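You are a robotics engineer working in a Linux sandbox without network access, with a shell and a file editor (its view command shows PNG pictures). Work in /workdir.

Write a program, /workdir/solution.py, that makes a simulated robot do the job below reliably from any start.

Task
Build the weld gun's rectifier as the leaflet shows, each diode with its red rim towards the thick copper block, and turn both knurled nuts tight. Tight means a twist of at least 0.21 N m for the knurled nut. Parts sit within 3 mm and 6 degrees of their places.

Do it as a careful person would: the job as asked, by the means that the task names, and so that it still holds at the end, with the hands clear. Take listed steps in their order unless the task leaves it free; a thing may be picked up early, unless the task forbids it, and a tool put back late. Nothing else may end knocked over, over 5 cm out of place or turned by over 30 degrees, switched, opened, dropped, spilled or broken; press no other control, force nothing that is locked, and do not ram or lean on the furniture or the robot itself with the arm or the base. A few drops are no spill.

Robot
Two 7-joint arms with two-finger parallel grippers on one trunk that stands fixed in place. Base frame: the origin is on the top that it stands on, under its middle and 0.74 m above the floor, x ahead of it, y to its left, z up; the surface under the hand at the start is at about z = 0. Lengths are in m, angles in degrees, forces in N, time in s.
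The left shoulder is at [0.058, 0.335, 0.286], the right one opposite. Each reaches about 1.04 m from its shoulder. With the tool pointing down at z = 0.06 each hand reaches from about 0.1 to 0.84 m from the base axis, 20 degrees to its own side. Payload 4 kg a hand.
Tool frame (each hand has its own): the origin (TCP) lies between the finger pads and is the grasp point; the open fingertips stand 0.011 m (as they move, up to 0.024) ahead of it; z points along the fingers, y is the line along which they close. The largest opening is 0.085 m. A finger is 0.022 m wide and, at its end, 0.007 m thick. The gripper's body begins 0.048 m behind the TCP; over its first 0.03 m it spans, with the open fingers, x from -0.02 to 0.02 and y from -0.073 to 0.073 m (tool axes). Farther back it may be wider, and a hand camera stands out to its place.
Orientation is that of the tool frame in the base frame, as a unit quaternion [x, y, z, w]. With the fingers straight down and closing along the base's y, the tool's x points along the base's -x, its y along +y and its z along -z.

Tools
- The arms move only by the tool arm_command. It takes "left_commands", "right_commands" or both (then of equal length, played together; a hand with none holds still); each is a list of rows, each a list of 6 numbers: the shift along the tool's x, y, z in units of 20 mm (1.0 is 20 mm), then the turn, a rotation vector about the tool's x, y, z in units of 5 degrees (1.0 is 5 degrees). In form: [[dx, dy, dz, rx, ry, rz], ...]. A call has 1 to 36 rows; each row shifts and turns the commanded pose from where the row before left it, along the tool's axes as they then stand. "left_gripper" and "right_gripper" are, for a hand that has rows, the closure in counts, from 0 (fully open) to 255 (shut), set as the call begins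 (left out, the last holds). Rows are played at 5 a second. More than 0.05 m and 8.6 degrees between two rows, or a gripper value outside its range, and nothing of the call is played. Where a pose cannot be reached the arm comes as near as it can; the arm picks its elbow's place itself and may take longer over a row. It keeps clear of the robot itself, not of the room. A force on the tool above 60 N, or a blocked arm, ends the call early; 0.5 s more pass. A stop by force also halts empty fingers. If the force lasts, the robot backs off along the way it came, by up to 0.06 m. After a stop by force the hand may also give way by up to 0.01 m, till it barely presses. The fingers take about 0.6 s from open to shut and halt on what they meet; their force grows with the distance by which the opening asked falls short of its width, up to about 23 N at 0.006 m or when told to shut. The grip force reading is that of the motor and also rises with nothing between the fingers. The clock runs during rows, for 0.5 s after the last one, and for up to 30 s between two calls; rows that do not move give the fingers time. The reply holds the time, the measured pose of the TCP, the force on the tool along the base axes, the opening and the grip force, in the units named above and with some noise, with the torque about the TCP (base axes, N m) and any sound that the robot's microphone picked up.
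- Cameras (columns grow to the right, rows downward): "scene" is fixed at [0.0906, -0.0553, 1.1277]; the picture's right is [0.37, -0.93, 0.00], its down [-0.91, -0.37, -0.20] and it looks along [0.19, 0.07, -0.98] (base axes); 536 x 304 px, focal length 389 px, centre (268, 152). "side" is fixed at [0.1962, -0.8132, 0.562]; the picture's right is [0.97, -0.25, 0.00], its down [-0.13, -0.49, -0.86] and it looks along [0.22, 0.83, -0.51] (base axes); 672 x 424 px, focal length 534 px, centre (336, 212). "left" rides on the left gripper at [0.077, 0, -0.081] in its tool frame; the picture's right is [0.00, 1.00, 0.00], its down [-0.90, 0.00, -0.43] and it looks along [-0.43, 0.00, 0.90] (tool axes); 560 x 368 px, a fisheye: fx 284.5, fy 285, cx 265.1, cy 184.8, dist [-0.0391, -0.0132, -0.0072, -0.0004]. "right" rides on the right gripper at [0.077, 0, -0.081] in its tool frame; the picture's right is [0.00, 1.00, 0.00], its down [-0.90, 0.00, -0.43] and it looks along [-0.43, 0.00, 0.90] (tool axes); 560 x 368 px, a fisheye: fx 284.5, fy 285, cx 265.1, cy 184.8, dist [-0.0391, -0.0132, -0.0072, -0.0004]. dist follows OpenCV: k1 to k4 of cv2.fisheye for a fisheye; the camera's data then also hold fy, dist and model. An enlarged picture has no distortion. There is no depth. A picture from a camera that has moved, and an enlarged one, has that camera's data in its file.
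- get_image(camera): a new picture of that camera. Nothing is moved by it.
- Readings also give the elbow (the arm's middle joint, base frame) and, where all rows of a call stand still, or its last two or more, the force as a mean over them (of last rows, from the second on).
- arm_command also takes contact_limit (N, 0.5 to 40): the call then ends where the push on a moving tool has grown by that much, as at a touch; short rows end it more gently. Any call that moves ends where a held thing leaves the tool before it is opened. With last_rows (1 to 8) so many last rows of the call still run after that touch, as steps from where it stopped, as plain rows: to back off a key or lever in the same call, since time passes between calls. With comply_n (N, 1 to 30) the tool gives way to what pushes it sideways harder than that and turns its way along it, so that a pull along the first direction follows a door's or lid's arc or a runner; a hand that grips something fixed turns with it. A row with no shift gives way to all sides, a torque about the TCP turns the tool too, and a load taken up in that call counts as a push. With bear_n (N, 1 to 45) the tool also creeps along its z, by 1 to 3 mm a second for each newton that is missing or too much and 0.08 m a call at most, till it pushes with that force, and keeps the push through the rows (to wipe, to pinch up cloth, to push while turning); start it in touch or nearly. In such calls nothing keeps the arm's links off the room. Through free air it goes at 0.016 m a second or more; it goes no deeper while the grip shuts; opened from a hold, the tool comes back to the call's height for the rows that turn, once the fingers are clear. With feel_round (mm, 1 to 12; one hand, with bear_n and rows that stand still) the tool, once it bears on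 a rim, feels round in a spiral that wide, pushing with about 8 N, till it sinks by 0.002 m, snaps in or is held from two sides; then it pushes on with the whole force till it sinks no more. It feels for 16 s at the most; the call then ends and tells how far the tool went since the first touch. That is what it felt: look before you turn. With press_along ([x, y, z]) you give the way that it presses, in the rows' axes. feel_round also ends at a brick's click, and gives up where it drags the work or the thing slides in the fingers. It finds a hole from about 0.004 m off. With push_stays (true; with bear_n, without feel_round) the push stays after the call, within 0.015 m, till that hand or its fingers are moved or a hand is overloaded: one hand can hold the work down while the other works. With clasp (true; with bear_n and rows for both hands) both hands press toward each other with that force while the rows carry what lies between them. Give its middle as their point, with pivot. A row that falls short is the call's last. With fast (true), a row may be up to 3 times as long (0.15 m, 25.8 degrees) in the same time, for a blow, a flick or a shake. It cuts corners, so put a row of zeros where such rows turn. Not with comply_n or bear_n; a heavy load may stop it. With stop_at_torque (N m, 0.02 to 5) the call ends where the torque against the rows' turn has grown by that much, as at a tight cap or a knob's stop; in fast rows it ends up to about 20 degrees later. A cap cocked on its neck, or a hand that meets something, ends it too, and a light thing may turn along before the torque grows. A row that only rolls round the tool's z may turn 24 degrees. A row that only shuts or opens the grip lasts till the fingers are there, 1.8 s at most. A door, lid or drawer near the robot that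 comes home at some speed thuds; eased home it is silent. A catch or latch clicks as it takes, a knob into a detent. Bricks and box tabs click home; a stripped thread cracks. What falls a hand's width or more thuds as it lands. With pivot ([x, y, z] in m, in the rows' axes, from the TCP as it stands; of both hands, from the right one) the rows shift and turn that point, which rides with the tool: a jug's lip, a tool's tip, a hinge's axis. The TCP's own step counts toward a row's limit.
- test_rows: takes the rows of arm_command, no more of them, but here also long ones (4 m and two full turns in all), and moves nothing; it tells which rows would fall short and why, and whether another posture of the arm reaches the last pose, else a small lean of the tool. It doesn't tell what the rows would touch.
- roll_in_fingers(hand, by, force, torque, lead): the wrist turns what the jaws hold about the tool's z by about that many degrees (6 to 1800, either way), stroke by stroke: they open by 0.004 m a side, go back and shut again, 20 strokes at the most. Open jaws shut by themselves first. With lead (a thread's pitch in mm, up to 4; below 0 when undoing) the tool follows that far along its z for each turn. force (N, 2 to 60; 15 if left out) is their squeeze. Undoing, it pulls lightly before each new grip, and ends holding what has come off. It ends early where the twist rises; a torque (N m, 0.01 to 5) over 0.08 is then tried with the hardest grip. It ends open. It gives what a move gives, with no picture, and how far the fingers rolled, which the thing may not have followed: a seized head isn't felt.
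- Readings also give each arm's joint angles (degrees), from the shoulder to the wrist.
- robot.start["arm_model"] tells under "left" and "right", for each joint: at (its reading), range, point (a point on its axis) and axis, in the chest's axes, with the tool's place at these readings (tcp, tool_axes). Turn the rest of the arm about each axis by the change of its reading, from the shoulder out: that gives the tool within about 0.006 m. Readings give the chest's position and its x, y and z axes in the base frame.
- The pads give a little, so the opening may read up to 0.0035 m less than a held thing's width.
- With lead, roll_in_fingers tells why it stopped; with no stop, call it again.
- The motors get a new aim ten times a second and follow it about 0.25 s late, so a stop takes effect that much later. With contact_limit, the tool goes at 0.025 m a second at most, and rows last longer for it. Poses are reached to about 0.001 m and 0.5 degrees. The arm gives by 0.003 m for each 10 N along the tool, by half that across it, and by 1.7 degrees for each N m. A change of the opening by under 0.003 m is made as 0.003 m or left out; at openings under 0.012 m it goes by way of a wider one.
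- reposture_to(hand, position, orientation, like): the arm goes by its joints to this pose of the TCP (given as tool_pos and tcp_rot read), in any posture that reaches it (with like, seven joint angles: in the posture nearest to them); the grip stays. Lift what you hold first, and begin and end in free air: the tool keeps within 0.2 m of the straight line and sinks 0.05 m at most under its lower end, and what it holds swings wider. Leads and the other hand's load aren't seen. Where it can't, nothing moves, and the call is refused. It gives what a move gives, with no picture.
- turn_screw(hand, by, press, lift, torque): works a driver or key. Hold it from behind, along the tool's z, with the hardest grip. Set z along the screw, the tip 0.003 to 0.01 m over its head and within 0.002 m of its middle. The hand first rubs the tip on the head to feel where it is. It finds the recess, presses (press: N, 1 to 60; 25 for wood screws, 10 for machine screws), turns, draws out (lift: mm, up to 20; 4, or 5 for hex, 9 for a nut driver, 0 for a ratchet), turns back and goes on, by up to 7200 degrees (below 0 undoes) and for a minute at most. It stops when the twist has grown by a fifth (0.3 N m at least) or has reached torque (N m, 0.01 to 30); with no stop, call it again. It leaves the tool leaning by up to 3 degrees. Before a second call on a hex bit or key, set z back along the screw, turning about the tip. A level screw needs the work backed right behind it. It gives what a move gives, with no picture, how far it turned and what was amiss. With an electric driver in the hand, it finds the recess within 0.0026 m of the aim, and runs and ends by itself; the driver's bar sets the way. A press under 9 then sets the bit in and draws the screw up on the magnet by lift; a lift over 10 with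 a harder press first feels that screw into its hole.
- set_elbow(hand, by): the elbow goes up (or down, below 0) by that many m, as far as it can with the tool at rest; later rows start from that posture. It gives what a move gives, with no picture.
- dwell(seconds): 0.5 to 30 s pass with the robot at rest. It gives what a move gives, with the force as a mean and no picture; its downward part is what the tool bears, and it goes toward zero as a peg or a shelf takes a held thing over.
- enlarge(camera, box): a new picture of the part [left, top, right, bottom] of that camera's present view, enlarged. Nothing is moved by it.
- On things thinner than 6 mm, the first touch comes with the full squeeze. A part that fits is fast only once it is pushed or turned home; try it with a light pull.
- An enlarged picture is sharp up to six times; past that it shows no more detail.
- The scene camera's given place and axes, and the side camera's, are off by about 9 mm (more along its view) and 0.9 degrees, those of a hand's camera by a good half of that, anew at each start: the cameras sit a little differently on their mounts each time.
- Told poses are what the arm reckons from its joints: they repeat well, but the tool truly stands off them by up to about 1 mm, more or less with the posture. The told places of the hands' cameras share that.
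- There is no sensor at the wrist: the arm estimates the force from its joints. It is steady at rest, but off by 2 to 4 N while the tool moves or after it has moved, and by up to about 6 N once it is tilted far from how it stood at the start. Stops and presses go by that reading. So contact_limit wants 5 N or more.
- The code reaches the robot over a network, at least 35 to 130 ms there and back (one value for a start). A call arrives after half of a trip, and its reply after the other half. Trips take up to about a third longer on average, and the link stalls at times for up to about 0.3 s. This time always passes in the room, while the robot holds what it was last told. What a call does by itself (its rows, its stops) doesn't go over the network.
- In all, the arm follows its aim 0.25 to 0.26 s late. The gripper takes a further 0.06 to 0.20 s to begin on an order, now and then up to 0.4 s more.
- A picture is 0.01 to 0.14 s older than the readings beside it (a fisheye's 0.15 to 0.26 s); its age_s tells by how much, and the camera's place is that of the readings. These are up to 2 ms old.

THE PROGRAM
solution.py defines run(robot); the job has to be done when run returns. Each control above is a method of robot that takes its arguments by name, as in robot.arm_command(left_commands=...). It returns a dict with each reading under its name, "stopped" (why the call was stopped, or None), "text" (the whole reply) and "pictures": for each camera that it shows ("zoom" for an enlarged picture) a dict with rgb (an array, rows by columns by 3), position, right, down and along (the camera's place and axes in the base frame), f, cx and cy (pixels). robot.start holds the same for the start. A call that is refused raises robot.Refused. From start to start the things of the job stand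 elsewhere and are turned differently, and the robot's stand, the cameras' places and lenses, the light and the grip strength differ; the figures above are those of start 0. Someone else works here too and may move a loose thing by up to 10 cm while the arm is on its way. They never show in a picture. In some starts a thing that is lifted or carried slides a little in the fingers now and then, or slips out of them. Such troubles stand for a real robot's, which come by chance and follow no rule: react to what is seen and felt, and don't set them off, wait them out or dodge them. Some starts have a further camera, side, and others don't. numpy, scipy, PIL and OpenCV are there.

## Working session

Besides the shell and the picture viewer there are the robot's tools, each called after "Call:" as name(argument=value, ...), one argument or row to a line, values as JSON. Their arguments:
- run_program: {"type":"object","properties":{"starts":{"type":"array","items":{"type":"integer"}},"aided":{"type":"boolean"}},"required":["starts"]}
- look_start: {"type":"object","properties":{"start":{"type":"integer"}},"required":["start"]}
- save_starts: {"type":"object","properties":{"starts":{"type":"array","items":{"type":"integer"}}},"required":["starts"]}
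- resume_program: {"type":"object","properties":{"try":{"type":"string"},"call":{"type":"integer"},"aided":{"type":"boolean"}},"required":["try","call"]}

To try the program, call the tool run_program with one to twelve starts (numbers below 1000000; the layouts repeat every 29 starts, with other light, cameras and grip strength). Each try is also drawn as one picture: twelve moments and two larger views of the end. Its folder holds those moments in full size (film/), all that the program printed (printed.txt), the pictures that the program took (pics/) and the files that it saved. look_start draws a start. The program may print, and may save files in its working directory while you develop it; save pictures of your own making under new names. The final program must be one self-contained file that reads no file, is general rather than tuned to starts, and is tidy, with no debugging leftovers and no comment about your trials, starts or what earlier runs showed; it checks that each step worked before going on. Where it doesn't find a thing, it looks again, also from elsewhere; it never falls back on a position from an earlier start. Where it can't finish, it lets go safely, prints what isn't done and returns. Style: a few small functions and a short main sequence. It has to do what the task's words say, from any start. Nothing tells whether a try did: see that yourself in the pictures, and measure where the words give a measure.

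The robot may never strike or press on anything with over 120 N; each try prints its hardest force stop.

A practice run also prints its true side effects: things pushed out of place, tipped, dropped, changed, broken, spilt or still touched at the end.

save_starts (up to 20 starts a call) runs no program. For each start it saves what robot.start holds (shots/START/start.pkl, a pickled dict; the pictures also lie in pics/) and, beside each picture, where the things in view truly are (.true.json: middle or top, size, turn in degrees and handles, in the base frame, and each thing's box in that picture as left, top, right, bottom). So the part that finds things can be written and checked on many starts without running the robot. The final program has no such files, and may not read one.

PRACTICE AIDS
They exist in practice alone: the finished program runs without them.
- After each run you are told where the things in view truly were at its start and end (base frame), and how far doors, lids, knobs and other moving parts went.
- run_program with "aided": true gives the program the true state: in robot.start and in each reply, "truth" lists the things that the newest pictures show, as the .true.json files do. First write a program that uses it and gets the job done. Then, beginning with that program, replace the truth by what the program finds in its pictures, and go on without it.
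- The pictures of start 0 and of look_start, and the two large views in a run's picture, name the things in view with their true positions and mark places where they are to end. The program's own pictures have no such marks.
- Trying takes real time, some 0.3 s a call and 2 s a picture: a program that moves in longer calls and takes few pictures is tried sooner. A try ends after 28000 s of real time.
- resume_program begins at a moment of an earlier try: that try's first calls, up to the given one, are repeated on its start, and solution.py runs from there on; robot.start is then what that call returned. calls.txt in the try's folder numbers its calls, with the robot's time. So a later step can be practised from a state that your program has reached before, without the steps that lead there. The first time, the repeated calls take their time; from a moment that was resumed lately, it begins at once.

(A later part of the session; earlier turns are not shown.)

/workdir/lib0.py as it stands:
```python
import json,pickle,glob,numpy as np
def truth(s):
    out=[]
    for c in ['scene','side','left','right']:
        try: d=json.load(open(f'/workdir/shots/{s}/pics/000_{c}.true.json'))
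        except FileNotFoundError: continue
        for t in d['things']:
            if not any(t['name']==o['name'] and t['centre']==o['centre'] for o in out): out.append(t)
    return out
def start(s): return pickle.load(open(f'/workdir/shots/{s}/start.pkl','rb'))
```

Call:
run_program(
  starts=[110,111,112,113,114,115,116,117,118,119,120,121],
)

```text
start 110: the program ran to its end; ended at 1338 s after 575 calls; force stops 0; side effects: none; picture: runs/018_start110/film.png
truly, at the start (base frame, m): tie plate middle [0.327, 0.117, 0.056], turned 40.0 degrees; insulating sleeve middle [0.235, 0.219, 0.043], turned -90.0 degrees; insulating sleeve middle [0.235, 0.171, 0.043], turned -90.0 degrees; insulating board middle [0.43, 0.25, 0.016], turned -90.0 degrees; thin copper plate middle [0.339, 0.237, 0.006], turned 175.0 degrees; welding diode middle [0.187, 0.074, 0.007], turned 57.0 degrees; thick copper block middle [0.185, -0.174, 0.008], turned -156.0 degrees; welding diode middle [0.323, 0.003, 0.007], turned -139.0 degrees; thin copper plate middle [0.395, 0.406, 0.006], turned 32.0 degrees; thrust puck middle [0.111, 0.0, 0.007], turned -75.0 degrees; disc spring middle [0.43, -0.085, 0.017], turned -90.0 degrees; steel yoke middle [0.305, -0.293, 0.006], turned -7.0 degrees; knurled nut middle [0.4, -0.327, 0.009], turned 163.0 degrees; knurled nut middle [0.321, -0.108, 0.009], turned 57.0 degrees; leaflet middle [0.588, 0.094, 0.133], turned -89.0 degrees
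truly, at the end (base frame, m): tie plate middle [0.339, 0.104, 0.056], turned 41.0 degrees; insulating sleeve middle [0.308, 0.077, 0.05], turned -108.0 degrees; insulating sleeve middle [0.371, 0.132, 0.05], turned -124.0 degrees; insulating board middle [0.339, 0.105, 0.015], turned -139.0 degrees; thin copper plate middle [0.332, 0.115, 0.071], turned 42.0 degrees; welding diode middle [0.339, 0.104, 0.032], turned 128.0 degrees; thick copper block middle [0.347, 0.095, 0.047], turned 41.0 degrees; welding diode middle [0.34, 0.104, 0.058], turned -62.0 degrees; thin copper plate middle [0.332, 0.113, 0.023], turned 41.0 degrees; thrust puck middle [0.34, 0.106, 0.08], turned -50.0 degrees; disc spring middle [0.339, 0.106, 0.085], turned -80.0 degrees; steel yoke middle [0.339, 0.104, 0.094], turned 42.0 degrees; knurled nut middle [0.307, 0.077, 0.108], turned -165.0 degrees; knurled nut middle [0.371, 0.132, 0.108], turned 43.0 degrees

start 111: the program ran to its end; ended at 1087 s after 598 calls; force stops 0; side effects: none; picture: runs/018_start111/film.png
truly, at the start (base frame, m): tie plate middle [0.272, -0.022, 0.056], turned -157.0 degrees; insulating sleeve middle [0.235, 0.219, 0.043], turned -90.0 degrees; insulating sleeve middle [0.235, 0.171, 0.043], turned -90.0 degrees; insulating board middle [0.43, 0.25, 0.016], turned -90.0 degrees; thin copper plate middle [0.157, 0.156, 0.006], turned 85.0 degrees; welding diode middle [0.372, 0.424, 0.007], turned 68.0 degrees; thick copper block middle [0.318, 0.128, 0.008], turned -108.0 degrees; welding diode middle [0.411, 0.098, 0.007], turned -7.0 degrees; thin copper plate middle [0.328, 0.301, 0.006], turned -177.0 degrees; thrust puck middle [0.36, -0.27, 0.007], turned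 35.0 degrees; disc spring middle [0.43, -0.085, 0.017], turned -90.0 degrees; steel yoke middle [0.178, -0.281, 0.006], turned -169.0 degrees; knurled nut middle [0.143, -0.129, 0.009], turned -173.0 degrees; knurled nut middle [0.45, -0.168, 0.009], turned 114.0 degrees; leaflet middle [0.592, 0.116, 0.133], turned -84.0 degrees
truly, at the end (base frame, m): tie plate middle [0.272, -0.022, 0.056], turned -157.0 degrees; insulating sleeve middle [0.233, -0.039, 0.05], turned -107.0 degrees; insulating sleeve middle [0.311, -0.006, 0.05], turned -108.0 degrees; insulating board middle [0.272, -0.023, 0.015], turned -157.0 degrees; thin copper plate middle [0.267, -0.011, 0.071], turned 23.0 degrees; welding diode middle [0.271, -0.022, 0.032], turned 46.0 degrees; thick copper block middle [0.277, -0.034, 0.047], turned 23.0 degrees; welding diode middle [0.273, -0.023, 0.058], turned -125.0 degrees; thin copper plate middle [0.267, -0.011, 0.023], turned 23.0 degrees; thrust puck middle [0.272, -0.021, 0.08], turned 72.0 degrees; disc spring middle [0.272, -0.021, 0.085], turned -67.0 degrees; steel yoke middle [0.178, -0.281, 0.006], turned -169.0 degrees; knurled nut middle [0.143, -0.129, 0.009], turned -173.0 degrees; knurled nut middle [0.45, -0.168, 0.009], turned 114.0 degrees
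Not done: yoke, knurled nut, knurled nut, tightening both nuts; the tie plate is not where it was.

start 112: the program ran to its end; ended at 1382 s after 585 calls; force stops 0; side effects: none; picture: runs/018_start112/film.png
truly, at the start (base frame, m): tie plate middle [0.187, -0.239, 0.056], turned -80.0 degrees; insulating sleeve middle [0.235, 0.219, 0.043], turned -90.0 degrees; insulating sleeve middle [0.235, 0.171, 0.043], turned -90.0 degrees; insulating board middle [0.43, 0.25, 0.016], turned -90.0 degrees; thin copper plate middle [0.18, 0.321, 0.006], turned -67.0 degrees; welding diode middle [0.245, 0.109, 0.007], turned -96.0 degrees; thick copper block middle [0.134, 0.083, 0.008], turned -19.0 degrees; welding diode middle [0.443, -0.275, 0.007], turned 30.0 degrees; thin copper plate middle [0.318, 0.223, 0.006], turned -1.0 degrees; thrust puck middle [0.289, -0.138, 0.007], turned 82.0 degrees; disc spring middle [0.43, -0.085, 0.017], turned -90.0 degrees; steel yoke middle [0.341, 0.049, 0.006], turned -123.0 degrees; knurled nut middle [0.24, -0.003, 0.009], turned -8.0 degrees; knurled nut middle [0.22, -0.057, 0.009], turned -2.0 degrees; leaflet middle [0.591, 0.158, 0.133], turned -90.0 degrees
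truly, at the end (base frame, m): tie plate middle [0.187, -0.24, 0.056], turned -81.0 degrees; insulating sleeve middle [0.194, -0.282, 0.05], turned -105.0 degrees; insulating sleeve middle [0.181, -0.199, 0.05], turned -82.0 degrees; insulating board middle [0.187, -0.24, 0.015], turned -81.0 degrees; thin copper plate middle [0.176, -0.243, 0.071], turned 99.0 degrees; welding diode middle [0.188, -0.242, 0.058], turned 23.0 degrees; thick copper block middle [0.2, -0.239, 0.047], turned 99.0 degrees; welding diode middle [0.187, -0.24, 0.032], turned 9.0 degrees; thin copper plate middle [0.176, -0.242, 0.023], turned 99.0 degrees; thrust puck middle [0.188, -0.242, 0.08], turned 61.0 degrees; disc spring middle [0.188, -0.242, 0.085], turned -126.0 degrees; steel yoke middle [0.187, -0.241, 0.094], turned -81.0 degrees; knurled nut middle [0.181, -0.199, 0.108], turned 113.0 degrees; knurled nut middle [0.194, -0.282, 0.108], turned 59.0 degrees

start 113: the program ran to its end; ended at 2213 s after 743 calls; force stops 0; side effects: none; picture: runs/018_start113/film.png
truly, at the start (base frame, m): tie plate middle [0.3, 0.153, 0.056], turned -168.0 degrees; insulating sleeve middle [0.235, 0.269, 0.043], turned -90.0 degrees; insulating sleeve middle [0.235, 0.221, 0.043], turned -90.0 degrees; insulating board middle [0.43, 0.3, 0.016], turned -90.0 degrees; thin copper plate middle [0.354, 0.299, 0.006], turned -62.0 degrees; welding diode middle [0.157, 0.448, 0.007], turned 24.0 degrees; thick copper block middle [0.295, -0.015, 0.008], turned 8.0 degrees; welding diode middle [0.156, -0.001, 0.007], turned -72.0 degrees; thin copper plate middle [0.434, 0.467, 0.006], turned -140.0 degrees; thrust puck middle [0.175, 0.216, 0.007], turned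 -68.0 degrees; disc spring middle [0.43, -0.035, 0.017], turned -90.0 degrees; steel yoke middle [0.41, 0.117, 0.006], turned -87.0 degrees; knurled nut middle [0.37, -0.211, 0.009], turned -176.0 degrees; knurled nut middle [0.207, -0.228, 0.009], turned 85.0 degrees; leaflet middle [0.608, 0.002, 0.133], turned -89.0 degrees
truly, at the end (base frame, m): tie plate middle [0.3, 0.153, 0.056], turned -170.0 degrees; insulating sleeve middle [0.259, 0.146, 0.05], turned -91.0 degrees; insulating sleeve middle [0.342, 0.161, 0.05], turned -104.0 degrees; insulating board middle [0.301, 0.153, 0.015], turned 10.0 degrees; thin copper plate middle [0.298, 0.166, 0.071], turned 11.0 degrees; welding diode middle [0.302, 0.153, 0.058], turned -94.0 degrees; thick copper block middle [0.303, 0.142, 0.047], turned 10.0 degrees; thin copper plate middle [0.298, 0.165, 0.023], turned 10.0 degrees; thrust puck middle [0.3, 0.155, 0.08], turned -105.0 degrees; disc spring middle [0.3, 0.154, 0.085], turned -80.0 degrees; steel yoke middle [0.3, 0.154, 0.094], turned -170.0 degrees; knurled nut middle [0.259, 0.146, 0.108], turned -143.0 degrees; knurled nut middle [0.341, 0.161, 0.108], turned 68.0 degrees; leaflet middle [0.608, 0.002, 0.133], turned -89.0 degrees
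EXC TimeoutError('cap')

start 114: the program ran to its end; ended at 1358 s after 636 calls; force stops 0; side effects: none; picture: runs/018_start114/film.png
truly, at the start (base frame, m): tie plate middle [0.701, -0.039, 0.056], turned -3.0 degrees; insulating sleeve middle [0.431, -0.115, 0.043], turned 0.0 degrees; insulating sleeve middle [0.479, -0.115, 0.043], turned 0.0 degrees; insulating board middle [0.4, 0.08, 0.016], turned 0.0 degrees; thin copper plate middle [0.432, -0.014, 0.006], turned -154.0 degrees; welding diode middle [0.48, -0.224, 0.007], turned 75.0 degrees; thick copper block middle [0.752, -0.204, 0.008], turned 135.0 degrees; welding diode middle [0.569, -0.044, 0.007], turned -124.0 degrees; thin copper plate middle [0.237, -0.049, 0.006], turned -102.0 degrees; thrust puck middle [0.645, -0.199, 0.007], turned 83.0 degrees; disc spring middle [0.735, 0.08, 0.017], turned 0.0 degrees; steel yoke middle [0.986, -0.056, 0.006], turned -155.0 degrees; knurled nut middle [0.884, 0.001, 0.009], turned 86.0 degrees; knurled nut middle [0.845, 0.094, 0.009], turned -63.0 degrees; leaflet middle [0.563, 0.286, 0.133], turned -13.0 degrees
truly, at the end (base frame, m): tie plate middle [0.63, -0.11, 0.056], turned 7.0 degrees; insulating sleeve middle [0.588, -0.116, 0.05], turned -7.0 degrees; insulating sleeve middle [0.672, -0.105, 0.05], turned -7.0 degrees; insulating board middle [0.629, -0.11, 0.015], turned 7.0 degrees; thin copper plate middle [0.432, -0.014, 0.006], turned -154.0 degrees; welding diode middle [0.631, -0.111, 0.032], turned 82.0 degrees; thick copper block middle [0.631, -0.122, 0.047], turned 7.0 degrees; welding diode middle [0.63, -0.11, 0.058], turned -7.0 degrees; thin copper plate middle [0.629, -0.099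, 0.023], turned 8.0 degrees; thrust puck middle [0.645, -0.199, 0.007], turned 83.0 degrees; disc spring middle [0.735, 0.08, 0.017], turned 0.0 degrees; steel yoke middle [0.986, -0.056, 0.006], turned -155.0 degrees; knurled nut middle [0.884, 0.001, 0.009], turned 86.0 degrees; knurled nut middle [0.845, 0.094, 0.009], turned -63.0 degrees
Not done: thin copper plate, thrust puck, disc spring, yoke, knurled nut, knurled nut, tightening both nuts; the tie plate is not where it was.

start 115: the program ran to its end; ended at 2204 s after 1116 calls; force stops 0; side effects: none; picture: runs/018_start115/film.png
truly, at the start (base frame, m): tie plate middle [0.698, -0.157, 0.056], turned 172.0 degrees; insulating sleeve middle [0.431, -0.115, 0.043], turned 0.0 degrees; insulating sleeve middle [0.479, -0.115, 0.043], turned 0.0 degrees; insulating board middle [0.4, 0.08, 0.016], turned 0.0 degrees; thin copper plate middle [0.44, -0.027, 0.006], turned -17.0 degrees; welding diode middle [0.554, 0.003, 0.007], turned -8.0 degrees; thick copper block middle [0.833, -0.148, 0.008], turned 69.0 degrees; welding diode middle [0.742, -0.03, 0.007], turned 47.0 degrees; thin copper plate middle [0.211, 0.067, 0.006], turned 103.0 degrees; thrust puck middle [0.604, -0.237, 0.007], turned -14.0 degrees; disc spring middle [0.735, 0.08, 0.017], turned 0.0 degrees; steel yoke middle [0.94, 0.065, 0.006], turned 110.0 degrees; knurled nut middle [0.607, -0.086, 0.009], turned 114.0 degrees; knurled nut middle [0.582, 0.079, 0.009], turned -43.0 degrees; leaflet middle [0.693, 0.282, 0.133], turned 2.0 degrees
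truly, at the end (base frame, m): tie plate middle [0.66, -0.156, 0.056], turned 172.0 degrees; insulating sleeve middle [0.703, -0.162, 0.05], turned -6.0 degrees; insulating sleeve middle [0.619, -0.151, 0.05], turned 2.0 degrees; insulating board middle [0.661, -0.156, 0.015], turned -8.0 degrees; thin copper plate middle [0.66, -0.169, 0.071], turned 172.0 degrees; welding diode middle [0.661, -0.156, 0.032], turned -31.0 degrees; thick copper block middle [0.662, -0.145, 0.047], turned 173.0 degrees; welding diode middle [0.661, -0.157, 0.058], turned -98.0 degrees; thin copper plate middle [0.66, -0.168, 0.023], turned 173.0 degrees; thrust puck middle [0.662, -0.156, 0.08], turned -8.0 degrees; disc spring middle [0.662, -0.156, 0.085], turned -68.0 degrees; steel yoke middle [0.904, 0.067, 0.006], turned 157.0 degrees; knurled nut middle [0.607, -0.086, 0.009], turned 114.0 degrees; knurled nut middle [0.582, 0.079, 0.009], turned -43.0 degrees
EXC TimeoutError('cap')

start 116: the program ran to its end; ended at 1325 s after 526 calls; force stops 0; side effects: none; picture: runs/018_start116/film.png
truly, at the start (base frame, m): tie plate middle [0.232, 0.073, 0.056], turned 62.0 degrees; insulating sleeve middle [0.235, 0.219, 0.043], turned -90.0 degrees; insulating sleeve middle [0.235, 0.171, 0.043], turned -90.0 degrees; insulating board middle [0.43, 0.25, 0.016], turned -90.0 degrees; thin copper plate middle [0.352, 0.054, 0.006], turned 99.0 degrees; welding diode middle [0.182, 0.232, 0.007], turned 1.0 degrees; thick copper block middle [0.299, -0.142, 0.008], turned 103.0 degrees; welding diode middle [0.197, -0.096, 0.007], turned 123.0 degrees; thin copper plate middle [0.31, 0.467, 0.006], turned 20.0 degrees; thrust puck middle [0.446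, -0.021, 0.007], turned 75.0 degrees; disc spring middle [0.43, -0.085, 0.017], turned -90.0 degrees; steel yoke middle [0.484, -0.306, 0.006], turned -108.0 degrees; knurled nut middle [0.414, -0.233, 0.009], turned -71.0 degrees; knurled nut middle [0.214, -0.302, 0.009], turned -146.0 degrees; leaflet middle [0.63, 0.074, 0.133], turned -79.0 degrees
truly, at the end (base frame, m): tie plate middle [0.233, 0.073, 0.056], turned 61.0 degrees; insulating sleeve middle [0.213, 0.036, 0.05], turned -101.0 degrees; insulating sleeve middle [0.254, 0.109, 0.05], turned -101.0 degrees; insulating board middle [0.233, 0.073, 0.015], turned -119.0 degrees; thin copper plate middle [0.223, 0.079, 0.023], turned 61.0 degrees; welding diode middle [0.234, 0.074, 0.058], turned -44.0 degrees; thick copper block middle [0.244, 0.068, 0.047], turned 61.0 degrees; welding diode middle [0.233, 0.074, 0.032], turned 138.0 degrees; thin copper plate middle [0.222, 0.078, 0.071], turned 61.0 degrees; thrust puck middle [0.233, 0.073, 0.08], turned 76.0 degrees; disc spring middle [0.233, 0.073, 0.085], turned -59.0 degrees; steel yoke middle [0.233, 0.073, 0.094], turned -119.0 degrees; knurled nut middle [0.212, 0.036, 0.108], turned -48.0 degrees; knurled nut middle [0.253, 0.11, 0.108], turned -140.0 degrees

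start 117: the program ran to its end; ended at 1278 s after 545 calls; force stops 0; side effects: none; picture: runs/018_start117/film.png
truly, at the start (base frame, m): tie plate middle [0.213, 0.002, 0.056], turned -3.0 degrees; insulating sleeve middle [0.185, 0.269, 0.043], turned -90.0 degrees; insulating sleeve middle [0.185, 0.221, 0.043], turned -90.0 degrees; insulating board middle [0.38, 0.3, 0.016], turned -90.0 degrees; thin copper plate middle [0.277, 0.246, 0.006], turned 124.0 degrees; welding diode middle [0.071, 0.104, 0.007], turned -103.0 degrees; thick copper block middle [0.24, 0.101, 0.008], turned 162.0 degrees; welding diode middle [0.106, -0.229, 0.007], turned 34.0 degrees; thin copper plate middle [0.224, 0.421, 0.006], turned -52.0 degrees; thrust puck middle [0.283, -0.256, 0.007], turned -149.0 degrees; disc spring middle [0.38, -0.035, 0.017], turned -90.0 degrees; steel yoke middle [0.328, -0.157, 0.006], turned -157.0 degrees; knurled nut middle [0.097, -0.068, 0.009], turned 165.0 degrees; knurled nut middle [0.181, -0.176, 0.009], turned 28.0 degrees; leaflet middle [0.591, 0.06, 0.133], turned -96.0 degrees
truly, at the end (base frame, m): tie plate middle [0.214, 0.002, 0.056], turned -5.0 degrees; insulating sleeve middle [0.256, -0.002, 0.05], turned -106.0 degrees; insulating sleeve middle [0.172, 0.006, 0.05], turned -90.0 degrees; insulating board middle [0.213, 0.002, 0.015], turned 175.0 degrees; thin copper plate middle [0.213, -0.01, 0.023], turned 175.0 degrees; thick copper block middle [0.216, 0.013, 0.047], turned 174.0 degrees; welding diode middle [0.214, 0.001, 0.058], turned 142.0 degrees; thin copper plate middle [0.213, -0.01, 0.071], turned 175.0 degrees; thrust puck middle [0.214, 0.001, 0.08], turned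 -125.0 degrees; disc spring middle [0.215, 0.001, 0.085], turned -6.0 degrees; steel yoke middle [0.213, 0.003, 0.094], turned 175.0 degrees; knurled nut middle [0.256, -0.002, 0.108], turned -163.0 degrees; knurled nut middle [0.172, 0.006, 0.108], turned -4.0 degrees

start 118: the program ran to its end; ended at 1407 s after 664 calls; force stops 0; side effects: none; picture: runs/018_start118/film.png
truly, at the start (base frame, m): tie plate middle [0.182, -0.008, 0.056], turned 174.0 degrees; insulating sleeve middle [0.185, 0.169, 0.043], turned -90.0 degrees; insulating sleeve middle [0.185, 0.121, 0.043], turned -90.0 degrees; insulating board middle [0.38, 0.2, 0.016], turned -90.0 degrees; thin copper plate middle [0.329, 0.078, 0.006], turned 2.0 degrees; welding diode middle [0.21, 0.349, 0.007], turned 38.0 degrees; thick copper block middle [0.244, -0.358, 0.008], turned -167.0 degrees; welding diode middle [0.116, 0.113, 0.007], turned -21.0 degrees; thin copper plate middle [0.323, 0.325, 0.006], turned 19.0 degrees; thrust puck middle [0.278, -0.133, 0.007], turned -112.0 degrees; disc spring middle [0.38, -0.135, 0.017], turned -90.0 degrees; steel yoke middle [0.406, -0.324, 0.006], turned 66.0 degrees; knurled nut middle [0.3, -0.054, 0.009], turned -40.0 degrees; knurled nut middle [0.208, -0.183, 0.009], turned -166.0 degrees; leaflet middle [0.569, 0.11, 0.133], turned -85.0 degrees
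truly, at the end (base frame, m): tie plate middle [0.181, -0.007, 0.056], turned 174.0 degrees; insulating sleeve middle [0.14, -0.002, 0.05], turned -79.0 degrees; insulating sleeve middle [0.223, -0.012, 0.05], turned -92.0 degrees; insulating board middle [0.181, -0.006, 0.015], turned 174.0 degrees; thin copper plate middle [0.18, -0.019, 0.071], turned 174.0 degrees; welding diode middle [0.18, -0.006, 0.058], turned -160.0 degrees; thick copper block middle [0.182, 0.006, 0.047], turned 173.0 degrees; welding diode middle [0.182, -0.006, 0.032], turned -79.0 degrees; thin copper plate middle [0.18, -0.018, 0.023], turned 174.0 degrees; thrust puck middle [0.182, -0.007, 0.08], turned -118.0 degrees; disc spring middle [0.182, -0.007, 0.085], turned -81.0 degrees; steel yoke middle [0.181, -0.007, 0.094], turned -6.0 degrees; knurled nut middle [0.223, -0.012, 0.108], turned -11.0 degrees; knurled nut middle [0.14, -0.003, 0.108], turned 160.0 degrees

start 119: the program ran to its end; ended at 1352 s after 599 calls; force stops 0; side effects: none; picture: runs/018_start119/film.png
truly, at the start (base frame, m): tie plate middle [0.321, 0.1, 0.056], turned 39.0 degrees; insulating sleeve middle [0.235, 0.219, 0.043], turned -90.0 degrees; insulating sleeve middle [0.235, 0.171, 0.043], turned -90.0 degrees; insulating board middle [0.43, 0.25, 0.016], turned -90.0 degrees; thin copper plate middle [0.502, 0.392, 0.006], turned -127.0 degrees; welding diode middle [0.12, 0.198, 0.007], turned -89.0 degrees; thick copper block middle [0.126, -0.022, 0.008], turned 162.0 degrees; welding diode middle [0.451, -0.322, 0.007], turned -123.0 degrees; thin copper plate middle [0.212, 0.379, 0.006], turned 145.0 degrees; thrust puck middle [0.215, -0.145,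 0.007], turned 135.0 degrees; disc spring middle [0.43, -0.085, 0.017], turned -90.0 degrees; steel yoke middle [0.132, -0.226, 0.006], turned 69.0 degrees; knurled nut middle [0.345, -0.188, 0.009], turned -79.0 degrees; knurled nut middle [0.299, -0.105, 0.009], turned -137.0 degrees; leaflet middle [0.582, -0.036, 0.133], turned -87.0 degrees
truly, at the end (base frame, m): tie plate middle [0.321, 0.1, 0.056], turned 38.0 degrees; insulating sleeve middle [0.289, 0.075, 0.05], turned -119.0 degrees; insulating sleeve middle [0.354, 0.127, 0.05], turned -119.0 degrees; insulating board middle [0.322, 0.101, 0.015], turned -142.0 degrees; thin copper plate middle [0.314, 0.109, 0.023], turned 38.0 degrees; welding diode middle [0.321, 0.1, 0.058], turned -143.0 degrees; thick copper block middle [0.328, 0.091, 0.047], turned 39.0 degrees; welding diode middle [0.321, 0.1, 0.032], turned -70.0 degrees; thin copper plate middle [0.315, 0.111, 0.071], turned 39.0 degrees; thrust puck middle [0.323, 0.102, 0.08], turned -156.0 degrees; disc spring middle [0.323, 0.102, 0.085], turned -82.0 degrees; steel yoke middle [0.321, 0.101, 0.094], turned 39.0 degrees; knurled nut middle [0.354, 0.127, 0.108], turned -77.0 degrees; knurled nut middle [0.288, 0.074, 0.108], turned -152.0 degrees

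start 120: the program ran to its end; ended at 1228 s after 537 calls; force stops 0; side effects: none; picture: runs/018_start120/film.png
truly, at the start (base frame, m): tie plate middle [0.28, 0.066, 0.056], turned -82.0 degrees; insulating sleeve middle [0.185, 0.219, 0.043], turned -90.0 degrees; insulating sleeve middle [0.185, 0.171, 0.043], turned -90.0 degrees; insulating board middle [0.38, 0.25, 0.016], turned -90.0 degrees; thin copper plate middle [0.259, 0.237, 0.006], turned -84.0 degrees; welding diode middle [0.394, 0.092, 0.007], turned -155.0 degrees; thick copper block middle [0.276, -0.135, 0.008], turned -90.0 degrees; welding diode middle [0.11, -0.078, 0.007], turned -66.0 degrees; thin copper plate middle [0.195, 0.439, 0.006], turned -87.0 degrees; thrust puck middle [0.23, -0.265, 0.007], turned -54.0 degrees; disc spring middle [0.38, -0.085, 0.017], turned -90.0 degrees; steel yoke middle [0.125, 0.087, 0.006], turned 164.0 degrees; knurled nut middle [0.352, -0.241, 0.009], turned 77.0 degrees; knurled nut middle [0.361, -0.314, 0.009], turned 31.0 degrees; leaflet middle [0.587, 0.08, 0.133], turned -103.0 degrees
truly, at the end (base frame, m): tie plate middle [0.279, 0.065, 0.056], turned -81.0 degrees; insulating sleeve middle [0.273, 0.107, 0.05], turned -96.0 degrees; insulating sleeve middle [0.286, 0.023, 0.05], turned -109.0 degrees; insulating board middle [0.279, 0.065, 0.015], turned -82.0 degrees; thin copper plate middle [0.267, 0.062, 0.023], turned 99.0 degrees; welding diode middle [0.279, 0.063, 0.032], turned -116.0 degrees; thick copper block middle [0.292, 0.068, 0.047], turned 99.0 degrees; thin copper plate middle [0.268, 0.064, 0.071], turned 99.0 degrees; thrust puck middle [0.28, 0.066, 0.08], turned -16.0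 degrees; disc spring middle [0.28, 0.066, 0.085], turned -37.0 degrees; steel yoke middle [0.279, 0.064, 0.094], turned 99.0 degrees; knurled nut middle [0.286, 0.024, 0.108], turned 91.0 degrees; knurled nut middle [0.273, 0.107, 0.108], turned 72.0 degrees

start 121: the program ran to its end; ended at 1324 s after 617 calls; force stops 0; side effects: none; picture: runs/018_start121/film.png
truly, at the start (base frame, m): tie plate middle [0.344, 0.048, 0.056], turned -179.0 degrees; insulating sleeve middle [0.235, 0.219, 0.043], turned -90.0 degrees; insulating sleeve middle [0.235, 0.171, 0.043], turned -90.0 degrees; insulating board middle [0.43, 0.25, 0.016], turned -90.0 degrees; thin copper plate middle [0.218, 0.343, 0.006], turned 29.0 degrees; welding diode middle [0.456, 0.142, 0.007], turned -7.0 degrees; thick copper block middle [0.346, -0.159, 0.008], turned -87.0 degrees; welding diode middle [0.194, 0.108, 0.007], turned 68.0 degrees; thin copper plate middle [0.284, 0.508, 0.006], turned -173.0 degrees; thrust puck middle [0.252, -0.198, 0.007], turned 180.0 degrees; disc spring middle [0.43, -0.085, 0.017], turned -90.0 degrees; steel yoke middle [0.446, -0.262, 0.006], turned 125.0 degrees; knurled nut middle [0.258, -0.267, 0.009], turned -42.0 degrees; knurled nut middle [0.214, -0.354, 0.009], turned 45.0 degrees; leaflet middle [0.635, 0.1, 0.133], turned -79.0 degrees
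truly, at the end (base frame, m): tie plate middle [0.345, 0.048, 0.056], turned -179.0 degrees; insulating sleeve middle [0.303, 0.047, 0.05], turned -110.0 degrees; insulating sleeve middle [0.387, 0.049, 0.05], turned -115.0 degrees; insulating board middle [0.345, 0.048, 0.015], turned 2.0 degrees; thin copper plate middle [0.349, 0.162, 0.006], turned 90.0 degrees; welding diode middle [0.456, 0.142, 0.007], turned -7.0 degrees; thick copper block middle [0.346, -0.159, 0.008], turned -87.0 degrees; welding diode middle [0.194, 0.108, 0.007], turned 68.0 degrees; thin copper plate middle [0.284, 0.508, 0.006], turned -173.0 degrees; thrust puck middle [0.252, -0.198, 0.007], turned 180.0 degrees; disc spring middle [0.43, -0.085, 0.017], turned -90.0 degrees; steel yoke middle [0.446, -0.262, 0.006], turned 125.0 degrees; knurled nut middle [0.258, -0.267, 0.009], turned -42.0 degrees; knurled nut middle [0.214, -0.354, 0.009], turned 45.0 degrees
Not done: thin copper plate, diode, thick copper block, turned diode, thin copper plate, thrust puck, disc spring, yoke, knurled nut, knurled nut, tightening both nuts; the right hand did not get there: None.
```

```bash
cd /workdir; for d in runs/018*; do echo "== $d $(tail -1 $d/log.txt)"; grep -E "TROUBLE|INSPECT|SLIDE" $d/log.txt | sed -E 's/thin copper //; s/thick copper //; s/insulating //; s/knurled //; s/  +/ /g' | cut -c1-120 | head -9; done
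```

```text
== runs/018_start110 1338 real 3040 cpu 85 
580 TROUBLE the plate is not in the fingers 
602 INSPECT plate [322.6 124.34 50. ] 0.500 (338.8 103.6 77.5 y41.5 t17.5) #127
== runs/018_start111 1087 real 1757 cpu 70 
722 TROUBLE the left hand did not get there: None 
742 TROUBLE the tie plate is not where it was 
754 TROUBLE the tie plate is not where it was 
766 TROUBLE the tie plate is not where it was 
778 TROUBLE the tie plate is not where it was 
790 TROUBLE the tie plate is not where it was 
802 TROUBLE the tie plate is not where it was 
815 TROUBLE the tie plate is not where it was 
827 TROUBLE the tie plate is not where it was 
== runs/018_start112 1382 real 2930 cpu 75 
== runs/018_start113 2213 real 4261 cpu 144 
607 TROUBLE the tie plate is not where it was 
1274 TROUBLE a nut does not get tight 
1299 INSPECT nut [340.71 161.7 50. ] 0.434 (335.1 164.9 101.8 y39.7 t29.1) #182
1324 INSPECT nut [296. 188. 10.] 0.000 (338.6 162.4 106.6 y12.3 t1.5) #183
1347 INSPECT nut [292. 128. 10.] 0.440 (340.7 163.6 105.1 y12.3 t0.6) #184
1368 INSPECT nut [220. 132. 10.] 0.081 (281.3 102.8 50.2 y133.0 t85.8) #185
1398 INSPECT nut [324. 152. 10.] 0.616 (338.8 161.7 100.5 y45.1 t7.8) #186
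1428 TROUBLE the nut did not come up 
1443 INSPECT nut [338.67 161.2 50. ] 0.452 (344.9 163.2 100.5 y95.5 t21.5) #190
== runs/018_start114 1358 real 2130 cpu 121 
128 SLIDE tie plate right (658.0 -38.1 93.7 y-93.2 t0.0) (623.0 -98.8 96.7 y-93.2 t0.0) (42, 0, 85) (90, 270) 
171 SLIDE tie plate right (705.6 -84.7 93.7 y98.8 t0.0) (670.9 -104.7 96.7 y98.8 t0.0) (42, 0, 85) (90, 270) 
647 TROUBLE the left hand did not get there: None 
663 TROUBLE the tie plate is not where it was 
679 TROUBLE the tie plate is not where it was 
718 TROUBLE the left hand did not get there: None 
758 TROUBLE the left hand did not get there: None 
771 TROUBLE the tie plate is not where it was 
812 TROUBLE the left hand did not get there: None 
== runs/018_start115 2203 real 3779 cpu 214 
222 SLIDE tie plate right (658.9 -150.2 93.7 y-98.2 t0.0) (618.9 -150.2 96.7 y-98.2 t0.0) (42, 0, 85) (90, 270) 
538 TROUBLE the plate does not go down to its place 
1044 TROUBLE the plate does not go down to its place 
1271 SLIDE yoke left (933.9 72.5 26.5 y-40.3 t45.0) (892.1 69.1 29.5 y-15.3 t45.0) (0, 0, 6) (30, 210) 
1333 INSPECT yoke [892. 72. 10.] 0.0 (663.1 -155.8 88.0 y172.1 t0.0) #315
1352 INSPECT yoke [ 752. -188. 10.] 0.156 (661.8 -156.0 87.1 y171.8 t1.0) #316
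1364 INSPECT yoke [ 804. -256. 10.] 0.000 (662.1 -154.9 87.3 y172.6 t2.3) #317
1393 INSPECT yoke [ 564. -148. 10.] 0.164 (662.6 -155.9 87.8 y172.1 t1.2) #318
1407 INSPECT yoke [ 660. -228. 10.] 0.002 (661.9 -155.4 87.3 y171.5 t0.8) #319
== runs/018_start116 1325 real 2886 cpu 67 
== runs/018_start117 1278 real 2867 cpu 72 
== runs/018_start118 1407 real 3188 cpu 101 
359 TROUBLE the right hand did not get there: stopped in row 9 (right hand): the held thing left the tool; the commanded
381 INSPECT diode [136. 64. 10.] 0.956 (134.8 64.6 0.5 y20.1 t0.5) #105
627 TROUBLE the left hand did not get there: stopped in row 10 (left hand): the held thing left the tool; the commanded 
649 INSPECT turned diode [ 432. -200. 10.] 0.688 (431.6 -200.8 1.3 y-58.0 t1.5) #161
== runs/018_start119 1352 real 2942 cpu 87 
719 TROUBLE the left hand has no free way 
806 TROUBLE the nut did not come up 
827 INSPECT nut [ 296. -104. 10.] 0.723 (296.3 -103.2 0.6 y-117.6 t0.7) #187
== runs/018_start120 1228 real 2797 cpu 74 
== runs/018_start121 1324 real 1968 cpu 100 
350 TROUBLE the board does not go down to its place 
451 TROUBLE the plate is not where it was 
490 INSPECT plate [264. 384. 10.] 0.738 (265.6 379.1 -0.3 y31.6 t0.2) #125
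512 TROUBLE the right hand did not get there: None 
540 TROUBLE the right hand did not get there: None 
567 TROUBLE the right hand did not get there: None 
594 TROUBLE the right hand did not get there: None 
622 TROUBLE the right hand did not get there: None 
650 TROUBLE the right hand did not get there: None 
```

```bash
cd /workdir && for s in 111 114 121; do echo "=== $s"; n=$(grep -n TEXT runs/018_start$s/log.txt | head -1 | cut -d: -f1); sed -n "$((n-7)),$((n+22))p" runs/018_start$s/log.txt | sed -E 's/ d \[[^]]*\]//; s/thin copper //; s/  +/ /g' | cut -c1-330; done
```

```text
=== 111
697 see r disc spring (271.2 -20.9 83.0 y52.8 t0.4) score 0.90 #150
699 low r (271.2 -20.9 82.8 y52.8 t0.2) [-2.1 0.1 -0.9] 
699 see r disc spring (271.3 -21.1 82.9 y52.8 t0.2) score 0.87 #151
699 seat disc spring True 0.934 (271.3 -21.1 82.9 y52.8 t0.2) [-2.1 0.1 -0.9] 
703 see r disc spring (271.3 -21.2 82.6 y52.8 t0.4) score 0.87 #152
703 PICK yoke left (180.7 -283.7 27.2 y11.1 t10.0) lean -10 0.010 
711 go r (658.4 -330.0 724.1 y0.0 t62.0) elbow 0.04 [ 38 10 53 50 -19 62 9] 
722 TEXT t: 722.4
left_tool_pos: [0.217, -0.105, 0.334]
left_tcp_rot: [0.996, 0.078, 0.054, -0.007]
left_wrist_force: [-0.2, -0.3, 1.2]
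left_ft_torque: [-0.09, -0.29, -0.24]
left_gripper_width: 0.0423
left_gripper_force: 0.1
left_joint angles: [-105.5, -20.4, -175.2, 76.6, -175.5, -82.2, 100.5]
left_elbow: [0.0821, 0.183, 0.6799]
left hand out of reach, approached as far as the arm can: row 8 (row 8: joint (217.0 -105.0 334.0 y8.9 t6.2) (194.3 -281.0 105.9 y11.1 t10.0) 
722 TROUBLE the left hand did not get there: None 
732 TEXT t: 732.5
left_tool_pos: [0.3057, -0.0892, 0.2654]
left_tcp_rot: [0.835, -0.547, 0.018, -0.055]
left_wrist_force: [-0.7, -0.3, 0.1]
left_mean force: [-0.65, -0.1, 0.2]
left_ft_torque: [0.0, -0.29, 0.01]
left_gripper_width: 0.0423
left_gripper_force: 0.0
left_joint angles: [-116.1, -26.9, -175.3, 79.4, -175.4, -74.8, -174.4]
left_elbow: [0.1279, 0.1509, 0.6611]
right_tool_pos: [0.659, -0.3265, 0.725 (305.7 -89.2 265.4 y-66.4 t6.6) (315.6 3.5 240.0 y31.0 t0.0) 
733 TEXT t: 733.3
=== 114
623 see r turned diode (628.7 -109.7 51.2 y21.7 t0.3) score 0.91 #133
625 low r (628.8 -109.6 51.2 y22.1 t0.3) [-1.6 2.1 2.1] 
625 see r turned diode (628.9 -109.2 51.2 y22.1 t1.0) score 0.92 #134
625 seat turned diode True 0.696 (628.9 -109.2 51.2 y22.1 t1.0) [-1.6 2.1 2.1] 
629 see r turned diode (629.2 -109.5 51.1 y22.1 t0.1) score 0.95 #135
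629 PICK plate left (431.5 -14.2 19.3 y-153.5 t10.0) lean 10 0.008 
642 go r (658.4 -330.0 724.1 y0.0 t62.0) elbow 0.02 [ 28 8 38 51 -13 61 6] 
647 TEXT t: 647.1
left_tool_pos: [0.4826, 0.003, 0.1955]
left_tcp_rot: [-0.323, 0.943, -0.053, -0.056]
left_wrist_force: [1.0, 0.7, 1.4]
left_ft_torque: [0.01, 0.08, 0.05]
left_gripper_width: 0.0851
left_gripper_force: 0.0
left_joint angles: [175.1, -65.2, 88.6, 81.0, 60.0, 88.2, 64.6]
left_elbow: [0.439, 0.351, 0.4681]
left hand out of reach, approached as far as the arm can: row 22 (row 22: joint 1 at it (482.6 3.0 195.5 y-142.4 t8.8) (443.9 -8.0 98.1 y-153.5 t10.0) 
647 TROUBLE the left hand did not get there: None 
653 TEXT t: 653.2
left_tool_pos: [0.4671, 0.0149, 0.2078]
left_tcp_rot: [0.814, -0.578, 0.028, 0.048]
left_wrist_force: [0.2, 0.0, 0.6]
left_mean force: [0.19, -0.1, 0.52]
left_ft_torque: [0.06, -0.03, 0.23]
left_gripper_width: 0.0851
left_gripper_force: 0.0
left_joint angles: [173.9, -53.6, 99.6, 86.3, 50.6, 78.6, -4.1]
left_elbow: [0.3939, 0.353, 0.5409]
right_tool_pos: [0.6583, -0.3288, 0.7241]
right_tc (467.1 14.9 207.8 y-70.6 t6.4) (609.8 -62.3 240.0 y112.3 t0.0) 
=== 121
485 go l (313.3 397.1 180.0 y14.8 t0.0) elbow 0.00 [ -5 4 11 129 -1 47 2] 
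490 go l (250.7 334.8 180.0 y-105.2 t0.0) elbow 0.01 [ 3 -6 4 139 0 47 106] 
490 INSPECT plate [264. 384. 10.] 0.738 (265.6 379.1 -0.3 y31.6 t0.2) #125
500 go l (331.0 96.7 240.0 y105.2 t0.0) elbow 0.01 [ 36 12 -6 107 1 62 -147] 
500 see l tie plate (344.5 47.1 0.1 y1.7 t0.0) score 0.81 #126
500 PICK plate right (258.7 389.0 19.3 y31.6 t10.0) lean 10 0.011 
507 go l (658.4 330.0 724.1 y0.0 t62.0) elbow 0.01 [-3 8 -3 50 0 60 0] 
512 TEXT t: 512.4
left_tool_pos: [0.657, 0.3325, 0.7245]
left_tcp_rot: [0.856, 0.0, 0.517, 0.002]
left_wrist_force: [-0.5, -0.8, 0.3]
left_ft_torque: [0.15, 0.21, -0.13]
left_gripper_width: 0.085
left_gripper_force: 0.1
left_joint angles: [-3.1, 7.8, -3.1, 50.3, 0.2, 59.8, 0.1]
left_elbow: [0.117, 0.338, 0.7029]
right_tool_pos: [0.6981, -0.0548, 0.5628]
right_tcp_rot: [0.921, 0.077, 0.364, -0.112]
right_wr (698.1 -54.8 562.8 y4.8 t44.8) (246.8 381.7 98.1 y31.6 t10.0) 
512 TROUBLE the right hand did not get there: None 
514 TEXT t: 513.5
left_tool_pos: [0.657, 0.3325, 0.7245]
left_tcp_rot: [0.856, 0.0, 0.517, 0.002]
left_wrist_force: [-0.5, -0.9, 0.3]
left_ft_torque: [0.15, 0.2, -0.13]
left_gripper_width: 0.085
left_gripper_force: 0.0
left_joint angles: [-3.1, 7.8, -3.1, 50.2, 0.2, 59.8, 0.1]
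left_elbow: [0.117, 0.338, 0.7029]
right_tool_pos: [0.6905, -0.0459, 0.5518]
```

```bash
cd /workdir && for s in 111 114 121; do echo "=== $s"; grep -E "^[0-9]+ +go " runs/018_start$s/log.txt | awk -v s=$s '(s==111 && $1<730 && $3=="l")||(s==114 && $1<650 && $3=="l")||(s==121 && $1<515 && $3=="r")' | tail -14 | sed -E 's/  +/ /g'; done; grep -h "out of reach" runs/018*/calls.txt | head -5 | cut -c1-400; head -c 600 runs/018_start111/calls.txt
```

```text
=== 111
116 go l (325.9 249.8 200.0 y-4.3 t0.0) elbow 0.00 [ 22 4 6 124 -1 52 -11] 
119 go l (334.9 369.4 200.0 y-4.3 t0.0) elbow 0.00 [ 7 4 17 125 -2 52 15] 
123 go l (360.0 200.0 460.0 y0.0 t20.0) elbow 0.00 [ 28 -11 -4 91 10 82 -32] 
130 go l (560.0 200.0 480.0 y0.0 t42.0) elbow 0.01 [ 23 1 0 88 19 53 -30] 
134 go l (658.4 330.0 724.1 y0.0 t62.0) elbow 0.00 [ 6 8 8 50 -2 60 1] 
355 go l (370.7 423.3 102.9 y15.0 t0.0) elbow 0.02 [ -9 22 11 126 -7 33 10] 
373 go l (272.7 -22.4 148.2 y-7.3 t1.1) elbow 0.02 [ 66 25 12 107 -8 49 -43] 
401 go l (318.1 126.3 97.6 y-107.8 t0.0) elbow 0.02 [ 33 23 -6 125 4 32 66] 
420 go l (276.0 -33.9 141.8 y23.2 t0.5) elbow 0.09 [ 85 30 37 106 -22 51 -61] 
456 go l (394.3 160.4 78.9 y105.0 t47.0) elbow 0.06 [ 4 42 19 139 -93 59 -3] 
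481 go l (400.0 77.9 52.8 y-75.3 t68.2) elbow 0.10 [ -19 68 -16 136 -108 58 -152] 
511 go l (400.0 80.0 107.3 y-30.0 t0.0) elbow 0.07 [ 19 33 -24 107 -162 -44 157] 
528 go l (271.8 -22.6 151.3 y-6.6 t0.5) elbow 0.08 [ 38 28 -29 106 -162 -50 110] 
560 go l (658.4 330.0 724.1 y0.0 t62.0) elbow 0.06 [ -36 13 -56 48 -154 -62 168] 
=== 114
88 go l (403.2 86.0 274.0 y-35.4 t0.0) elbow 0.05 [ 18 19 -24 91 8 72 -8] 
95 go l (403.2 86.0 274.0 y-155.4 t0.0) elbow 0.05 [ 16 20 -27 92 10 71 111] 
97 go l (403.2 86.0 149.0 y-155.4 t0.0) elbow 0.07 [ 17 28 -25 104 15 50 106] 
102 go l (403.2 86.0 149.0 y-35.4 t0.0) elbow 0.00 [ 38 26 4 105 -2 49 3] 
107 go l (403.2 86.0 149.0 y84.6 t0.0) elbow 0.08 [ 59 28 34 106 -20 52 -101] 
109 go l (403.2 86.0 274.0 y84.6 t0.0) elbow 0.06 [ 64 19 40 93 -13 72 -107] 
114 go l (368.5 37.1 214.0 y-35.4 t0.0) elbow 0.02 [52 21 12 98 -5 61 -3] 
117 go l (438.0 134.9 214.0 y-35.4 t0.0) elbow 0.02 [37 21 14 99 -6 61 14] 
120 go l (360.0 200.0 460.0 y0.0 t20.0) elbow 0.02 [ 46 -11 9 92 14 83 -37] 
128 go l (560.0 200.0 480.0 y0.0 t42.0) elbow 0.00 [ 39 1 15 89 20 53 -30] 
138 go l (658.4 330.0 724.1 y0.0 t62.0) elbow 0.02 [ 22 8 30 51 -10 60 5] 
371 go l (238.5 -35.4 98.1 y-102.1 t10.0) elbow 0.02 [ 53 27 -7 119 -7 27 48] 
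389 go l (626.6 -96.9 144.7 y7.1 t10.4) elbow 0.06 [ 50 62 35 40 -24 76 -37] 
454 go l (658.4 330.0 724.1 y0.0 t62.0) elbow 0.07 [130 -15 105 51 32 64 -13] 
=== 121
75 go r (436.5 -205.2 200.0 y9.6 t0.0) elbow 0.01 [ 18 19 -1 105 0 56 -9] 
80 go r (658.4 -330.0 724.1 y0.0 t62.0) elbow 0.00 [ 4 8 6 50 -2 60 1] 
138 go r (235.0 218.5 154.7 y75.0 t0.0) elbow 0.04 [ 65 44 -14 71 11 66 -4] 
159 go r (302.1 45.9 193.4 y61.3 t0.1) elbow 0.04 [ 47 26 -14 96 7 59 -2] 
186 go r (234.8 170.4 154.7 y75.0 t0.0) elbow 0.05 [ 61 39 -16 82 12 61 -5] 
202 go r (385.8 48.4 193.9 y46.4 t0.5) elbow 0.03 [ 43 32 -10 86 6 63 -8] 
232 go r (430.0 249.0 113.3 y89.9 t0.0) elbow 0.03 [ 53 64 -16 35 15 81 27] 
251 go r (343.8 47.4 143.5 y1.2 t0.3) elbow 0.00 [ 56 32 4 96 -2 53 -49] 
360 go r (286.5 -40.5 92.1 y-179.2 t19.4) elbow 0.02 [ 63 25 -5 129 50 26 68] 
372 go r (302.6 79.4 240.0 y143.2 t0.0) elbow 0.04 [ 50 27 -15 85 7 69 78] 
380 go r (320.0 -40.0 101.5 y-0.0 t0.0) elbow 0.04 [ 61 28 18 115 -14 39 -34] 
401 go r (344.4 47.7 145.6 y1.4 t0.1) elbow 0.04 [ 65 32 18 96 -12 54 -42] 
449 go r (217.6 342.9 97.6 y29.2 t0.0) elbow 0.02 [ 80 65 14 36 -13 80 -43] 
470 go r (658.4 -330.0 724.1 y0.0 t62.0) elbow 0.07 [129 -14 106 52 29 62 -12] 
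1 1.6 s arm_command
2 2.6 s arm_command
3 9.3 s arm_command
4 16.1 s arm_command
5 16.1 s get_image
6 19.0 s arm_command
7 19.1 s get_image
8 22.3 s arm_command
9 26.2 s arm_command
10 26.3 s get_image
11 29.1 s arm_command
12 29.2 s get_image
13 33.7 s arm_command
14 35.5 s set_elbow
15 35.6 s get_image
16 35.9 s enlarge
17 37.4 s enlarge
18 38.6 s enlarge
19 39.2 s enlarge
20 39.7 s enlarge
21 39.9 s enlarge
22 40.4 s enlarge
23 40.7 s enlarge
24 41.1 s enlarge
25 41.6 s enlarge
26 42.0 s enlarge
27 42.3 s enlarge
28 45.8 s arm_command
29 45.9 s enlarge
30 50.9 s arm_command
31 51.0 s enlarg
```

```bash
cd /workdir && python3 - <<'E'
import pickle,numpy as np
from lib0 import start
s=start(0); print(s.keys()); 
import pprint; pprint.pprint(s['arm_model'],width=200)
E
for d in runs/018*; do echo $d $(grep -E "^[0-9]+ +go " $d/log.txt | sed -E 's/.*go (.) .*elbow ([0-9.]+) \[(.*)\]/\1 \2 \3/' | awk '{a=$5<0?-$5:$5; if(a>m[$1])m[$1]=a; if($2>.08)n++} END{print "maxJ3",m["l"],m["r"],"elbow>8cm",n+0,"of",NR}'); done
```

```text
dict_keys(['stopped', 'text', 't', 'left_tool_pos', 'left_tcp_rot', 'left_wrist_force', 'left_ft_torque', 'left_gripper_width', 'left_gripper_force', 'left_joint angles', 'left_elbow', 'right_tool_pos', 'right_tcp_rot', 'right_wrist_force', 'right_ft_torque', 'right_gripper_width', 'right_gripper_force', 'right_joint angles', 'right_elbow', 'chest position', 'chest axes', 'pictures', 'arm_model'])
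{'left': {'at': [-17.36, 24.44, -42.0, 89.3, 16.86, 72.85, 152.87],
          'axis': [[0.0, 0.0, -1.0], [-0.2984, 0.9544, 0.0], [0.3949, 0.1235, 0.9104], [0.3597, 0.891, -0.2769], [0.8501, -0.4353, -0.2963], [0.4558, 0.8901, 0.0001], [-0.0013, 0.0007, -1.0]],
          'point': [[0.06, 0.33, -0.1283], [0.0584, 0.3351, 0.0], [0.1396, 0.3672, 0.1916], [0.2204, 0.3875, 0.3849], [0.3953, 0.2911, 0.3249], [0.4852, 0.2448, 0.2935], [0.485, 0.2448, 0.126]],
          'range': [[-175.0, 175.0], [-126.0, 126.0], [-175.0, 175.0], [2.0, 145.0], [-175.0, 175.0], [-117.0, 117.0], [-175.0, 175.0]],
          'slides': [False, False, False, False, False, False, False],
          'tcp': [0.4848, 0.2449, -0.016],
          'tool_axes': [[-1.0, -0.0003, 0.0013], [-0.0003, 1.0, 0.0007], [-0.0013, 0.0007, -1.0]]},
 'right': {'at': [-2.8, 21.24, -39.77, 91.93, 14.04, 72.0, 140.59],
           'axis': [[0.0, 0.0, 1.0], [0.0489, 0.9988, 0.0], [-0.3619, 0.0177, -0.932], [-0.5579, 0.7969, 0.2318], [-0.7342, -0.6042, 0.3098], [-0.6351, 0.7724, 0.0011], [0.0014, -0.0003, 1.0]],
           'point': [[0.06, -0.33, -0.1283],
                     [0.0597, -0.3354, 0.0],
                     [0.1356, -0.3455, 0.1961],
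                     [0.2081, -0.3441, 0.3937],
                     [0.3576, -0.2131, 0.3306],
                     [0.4353, -0.149, 0.2978],
                     [0.4349, -0.1488, 0.1303]],
           'range': [[-175.0, 175.0], [-126.0, 126.0], [-175.0, 175.0], [2.0, 145.0], [-175.0, 175.0], [-117.0, 117.0], [-175.0, 175.0]],
           'slides': [False, False, False, False, False, False, False],
           'tcp': [0.4347, -0.1487, -0.0117],
           'tool_axes': [[-1.0, -0.0003, 0.0014], [-0.0003, 1.0, 0.0003], [-0.0014, 0.0003, -1.0]]}}
runs/018_start110 maxJ3 44 58 elbow>8cm 3 of 69
runs/018_start111 maxJ3 56 58 elbow>8cm 3 of 55
runs/018_start112 maxJ3 56 49 elbow>8cm 2 of 66
runs/018_start113 maxJ3 152 40 elbow>8cm 2 of 138
runs/018_start114 maxJ3 140 82 elbow>8cm 1 of 80
runs/018_start115 maxJ3 41 153 elbow>8cm 14 of 221
runs/018_start116 maxJ3 44 36 elbow>8cm 1 of 62
runs/018_start117 maxJ3 62 68 elbow>8cm 7 of 64
runs/018_start118 maxJ3 51 62 elbow>8cm 4 of 76
runs/018_start119 maxJ3 72 58 elbow>8cm 4 of 77
runs/018_start120 maxJ3 33 47 elbow>8cm 2 of 63
runs/018_start121 maxJ3 36 122 elbow>8cm 0 of 131
```

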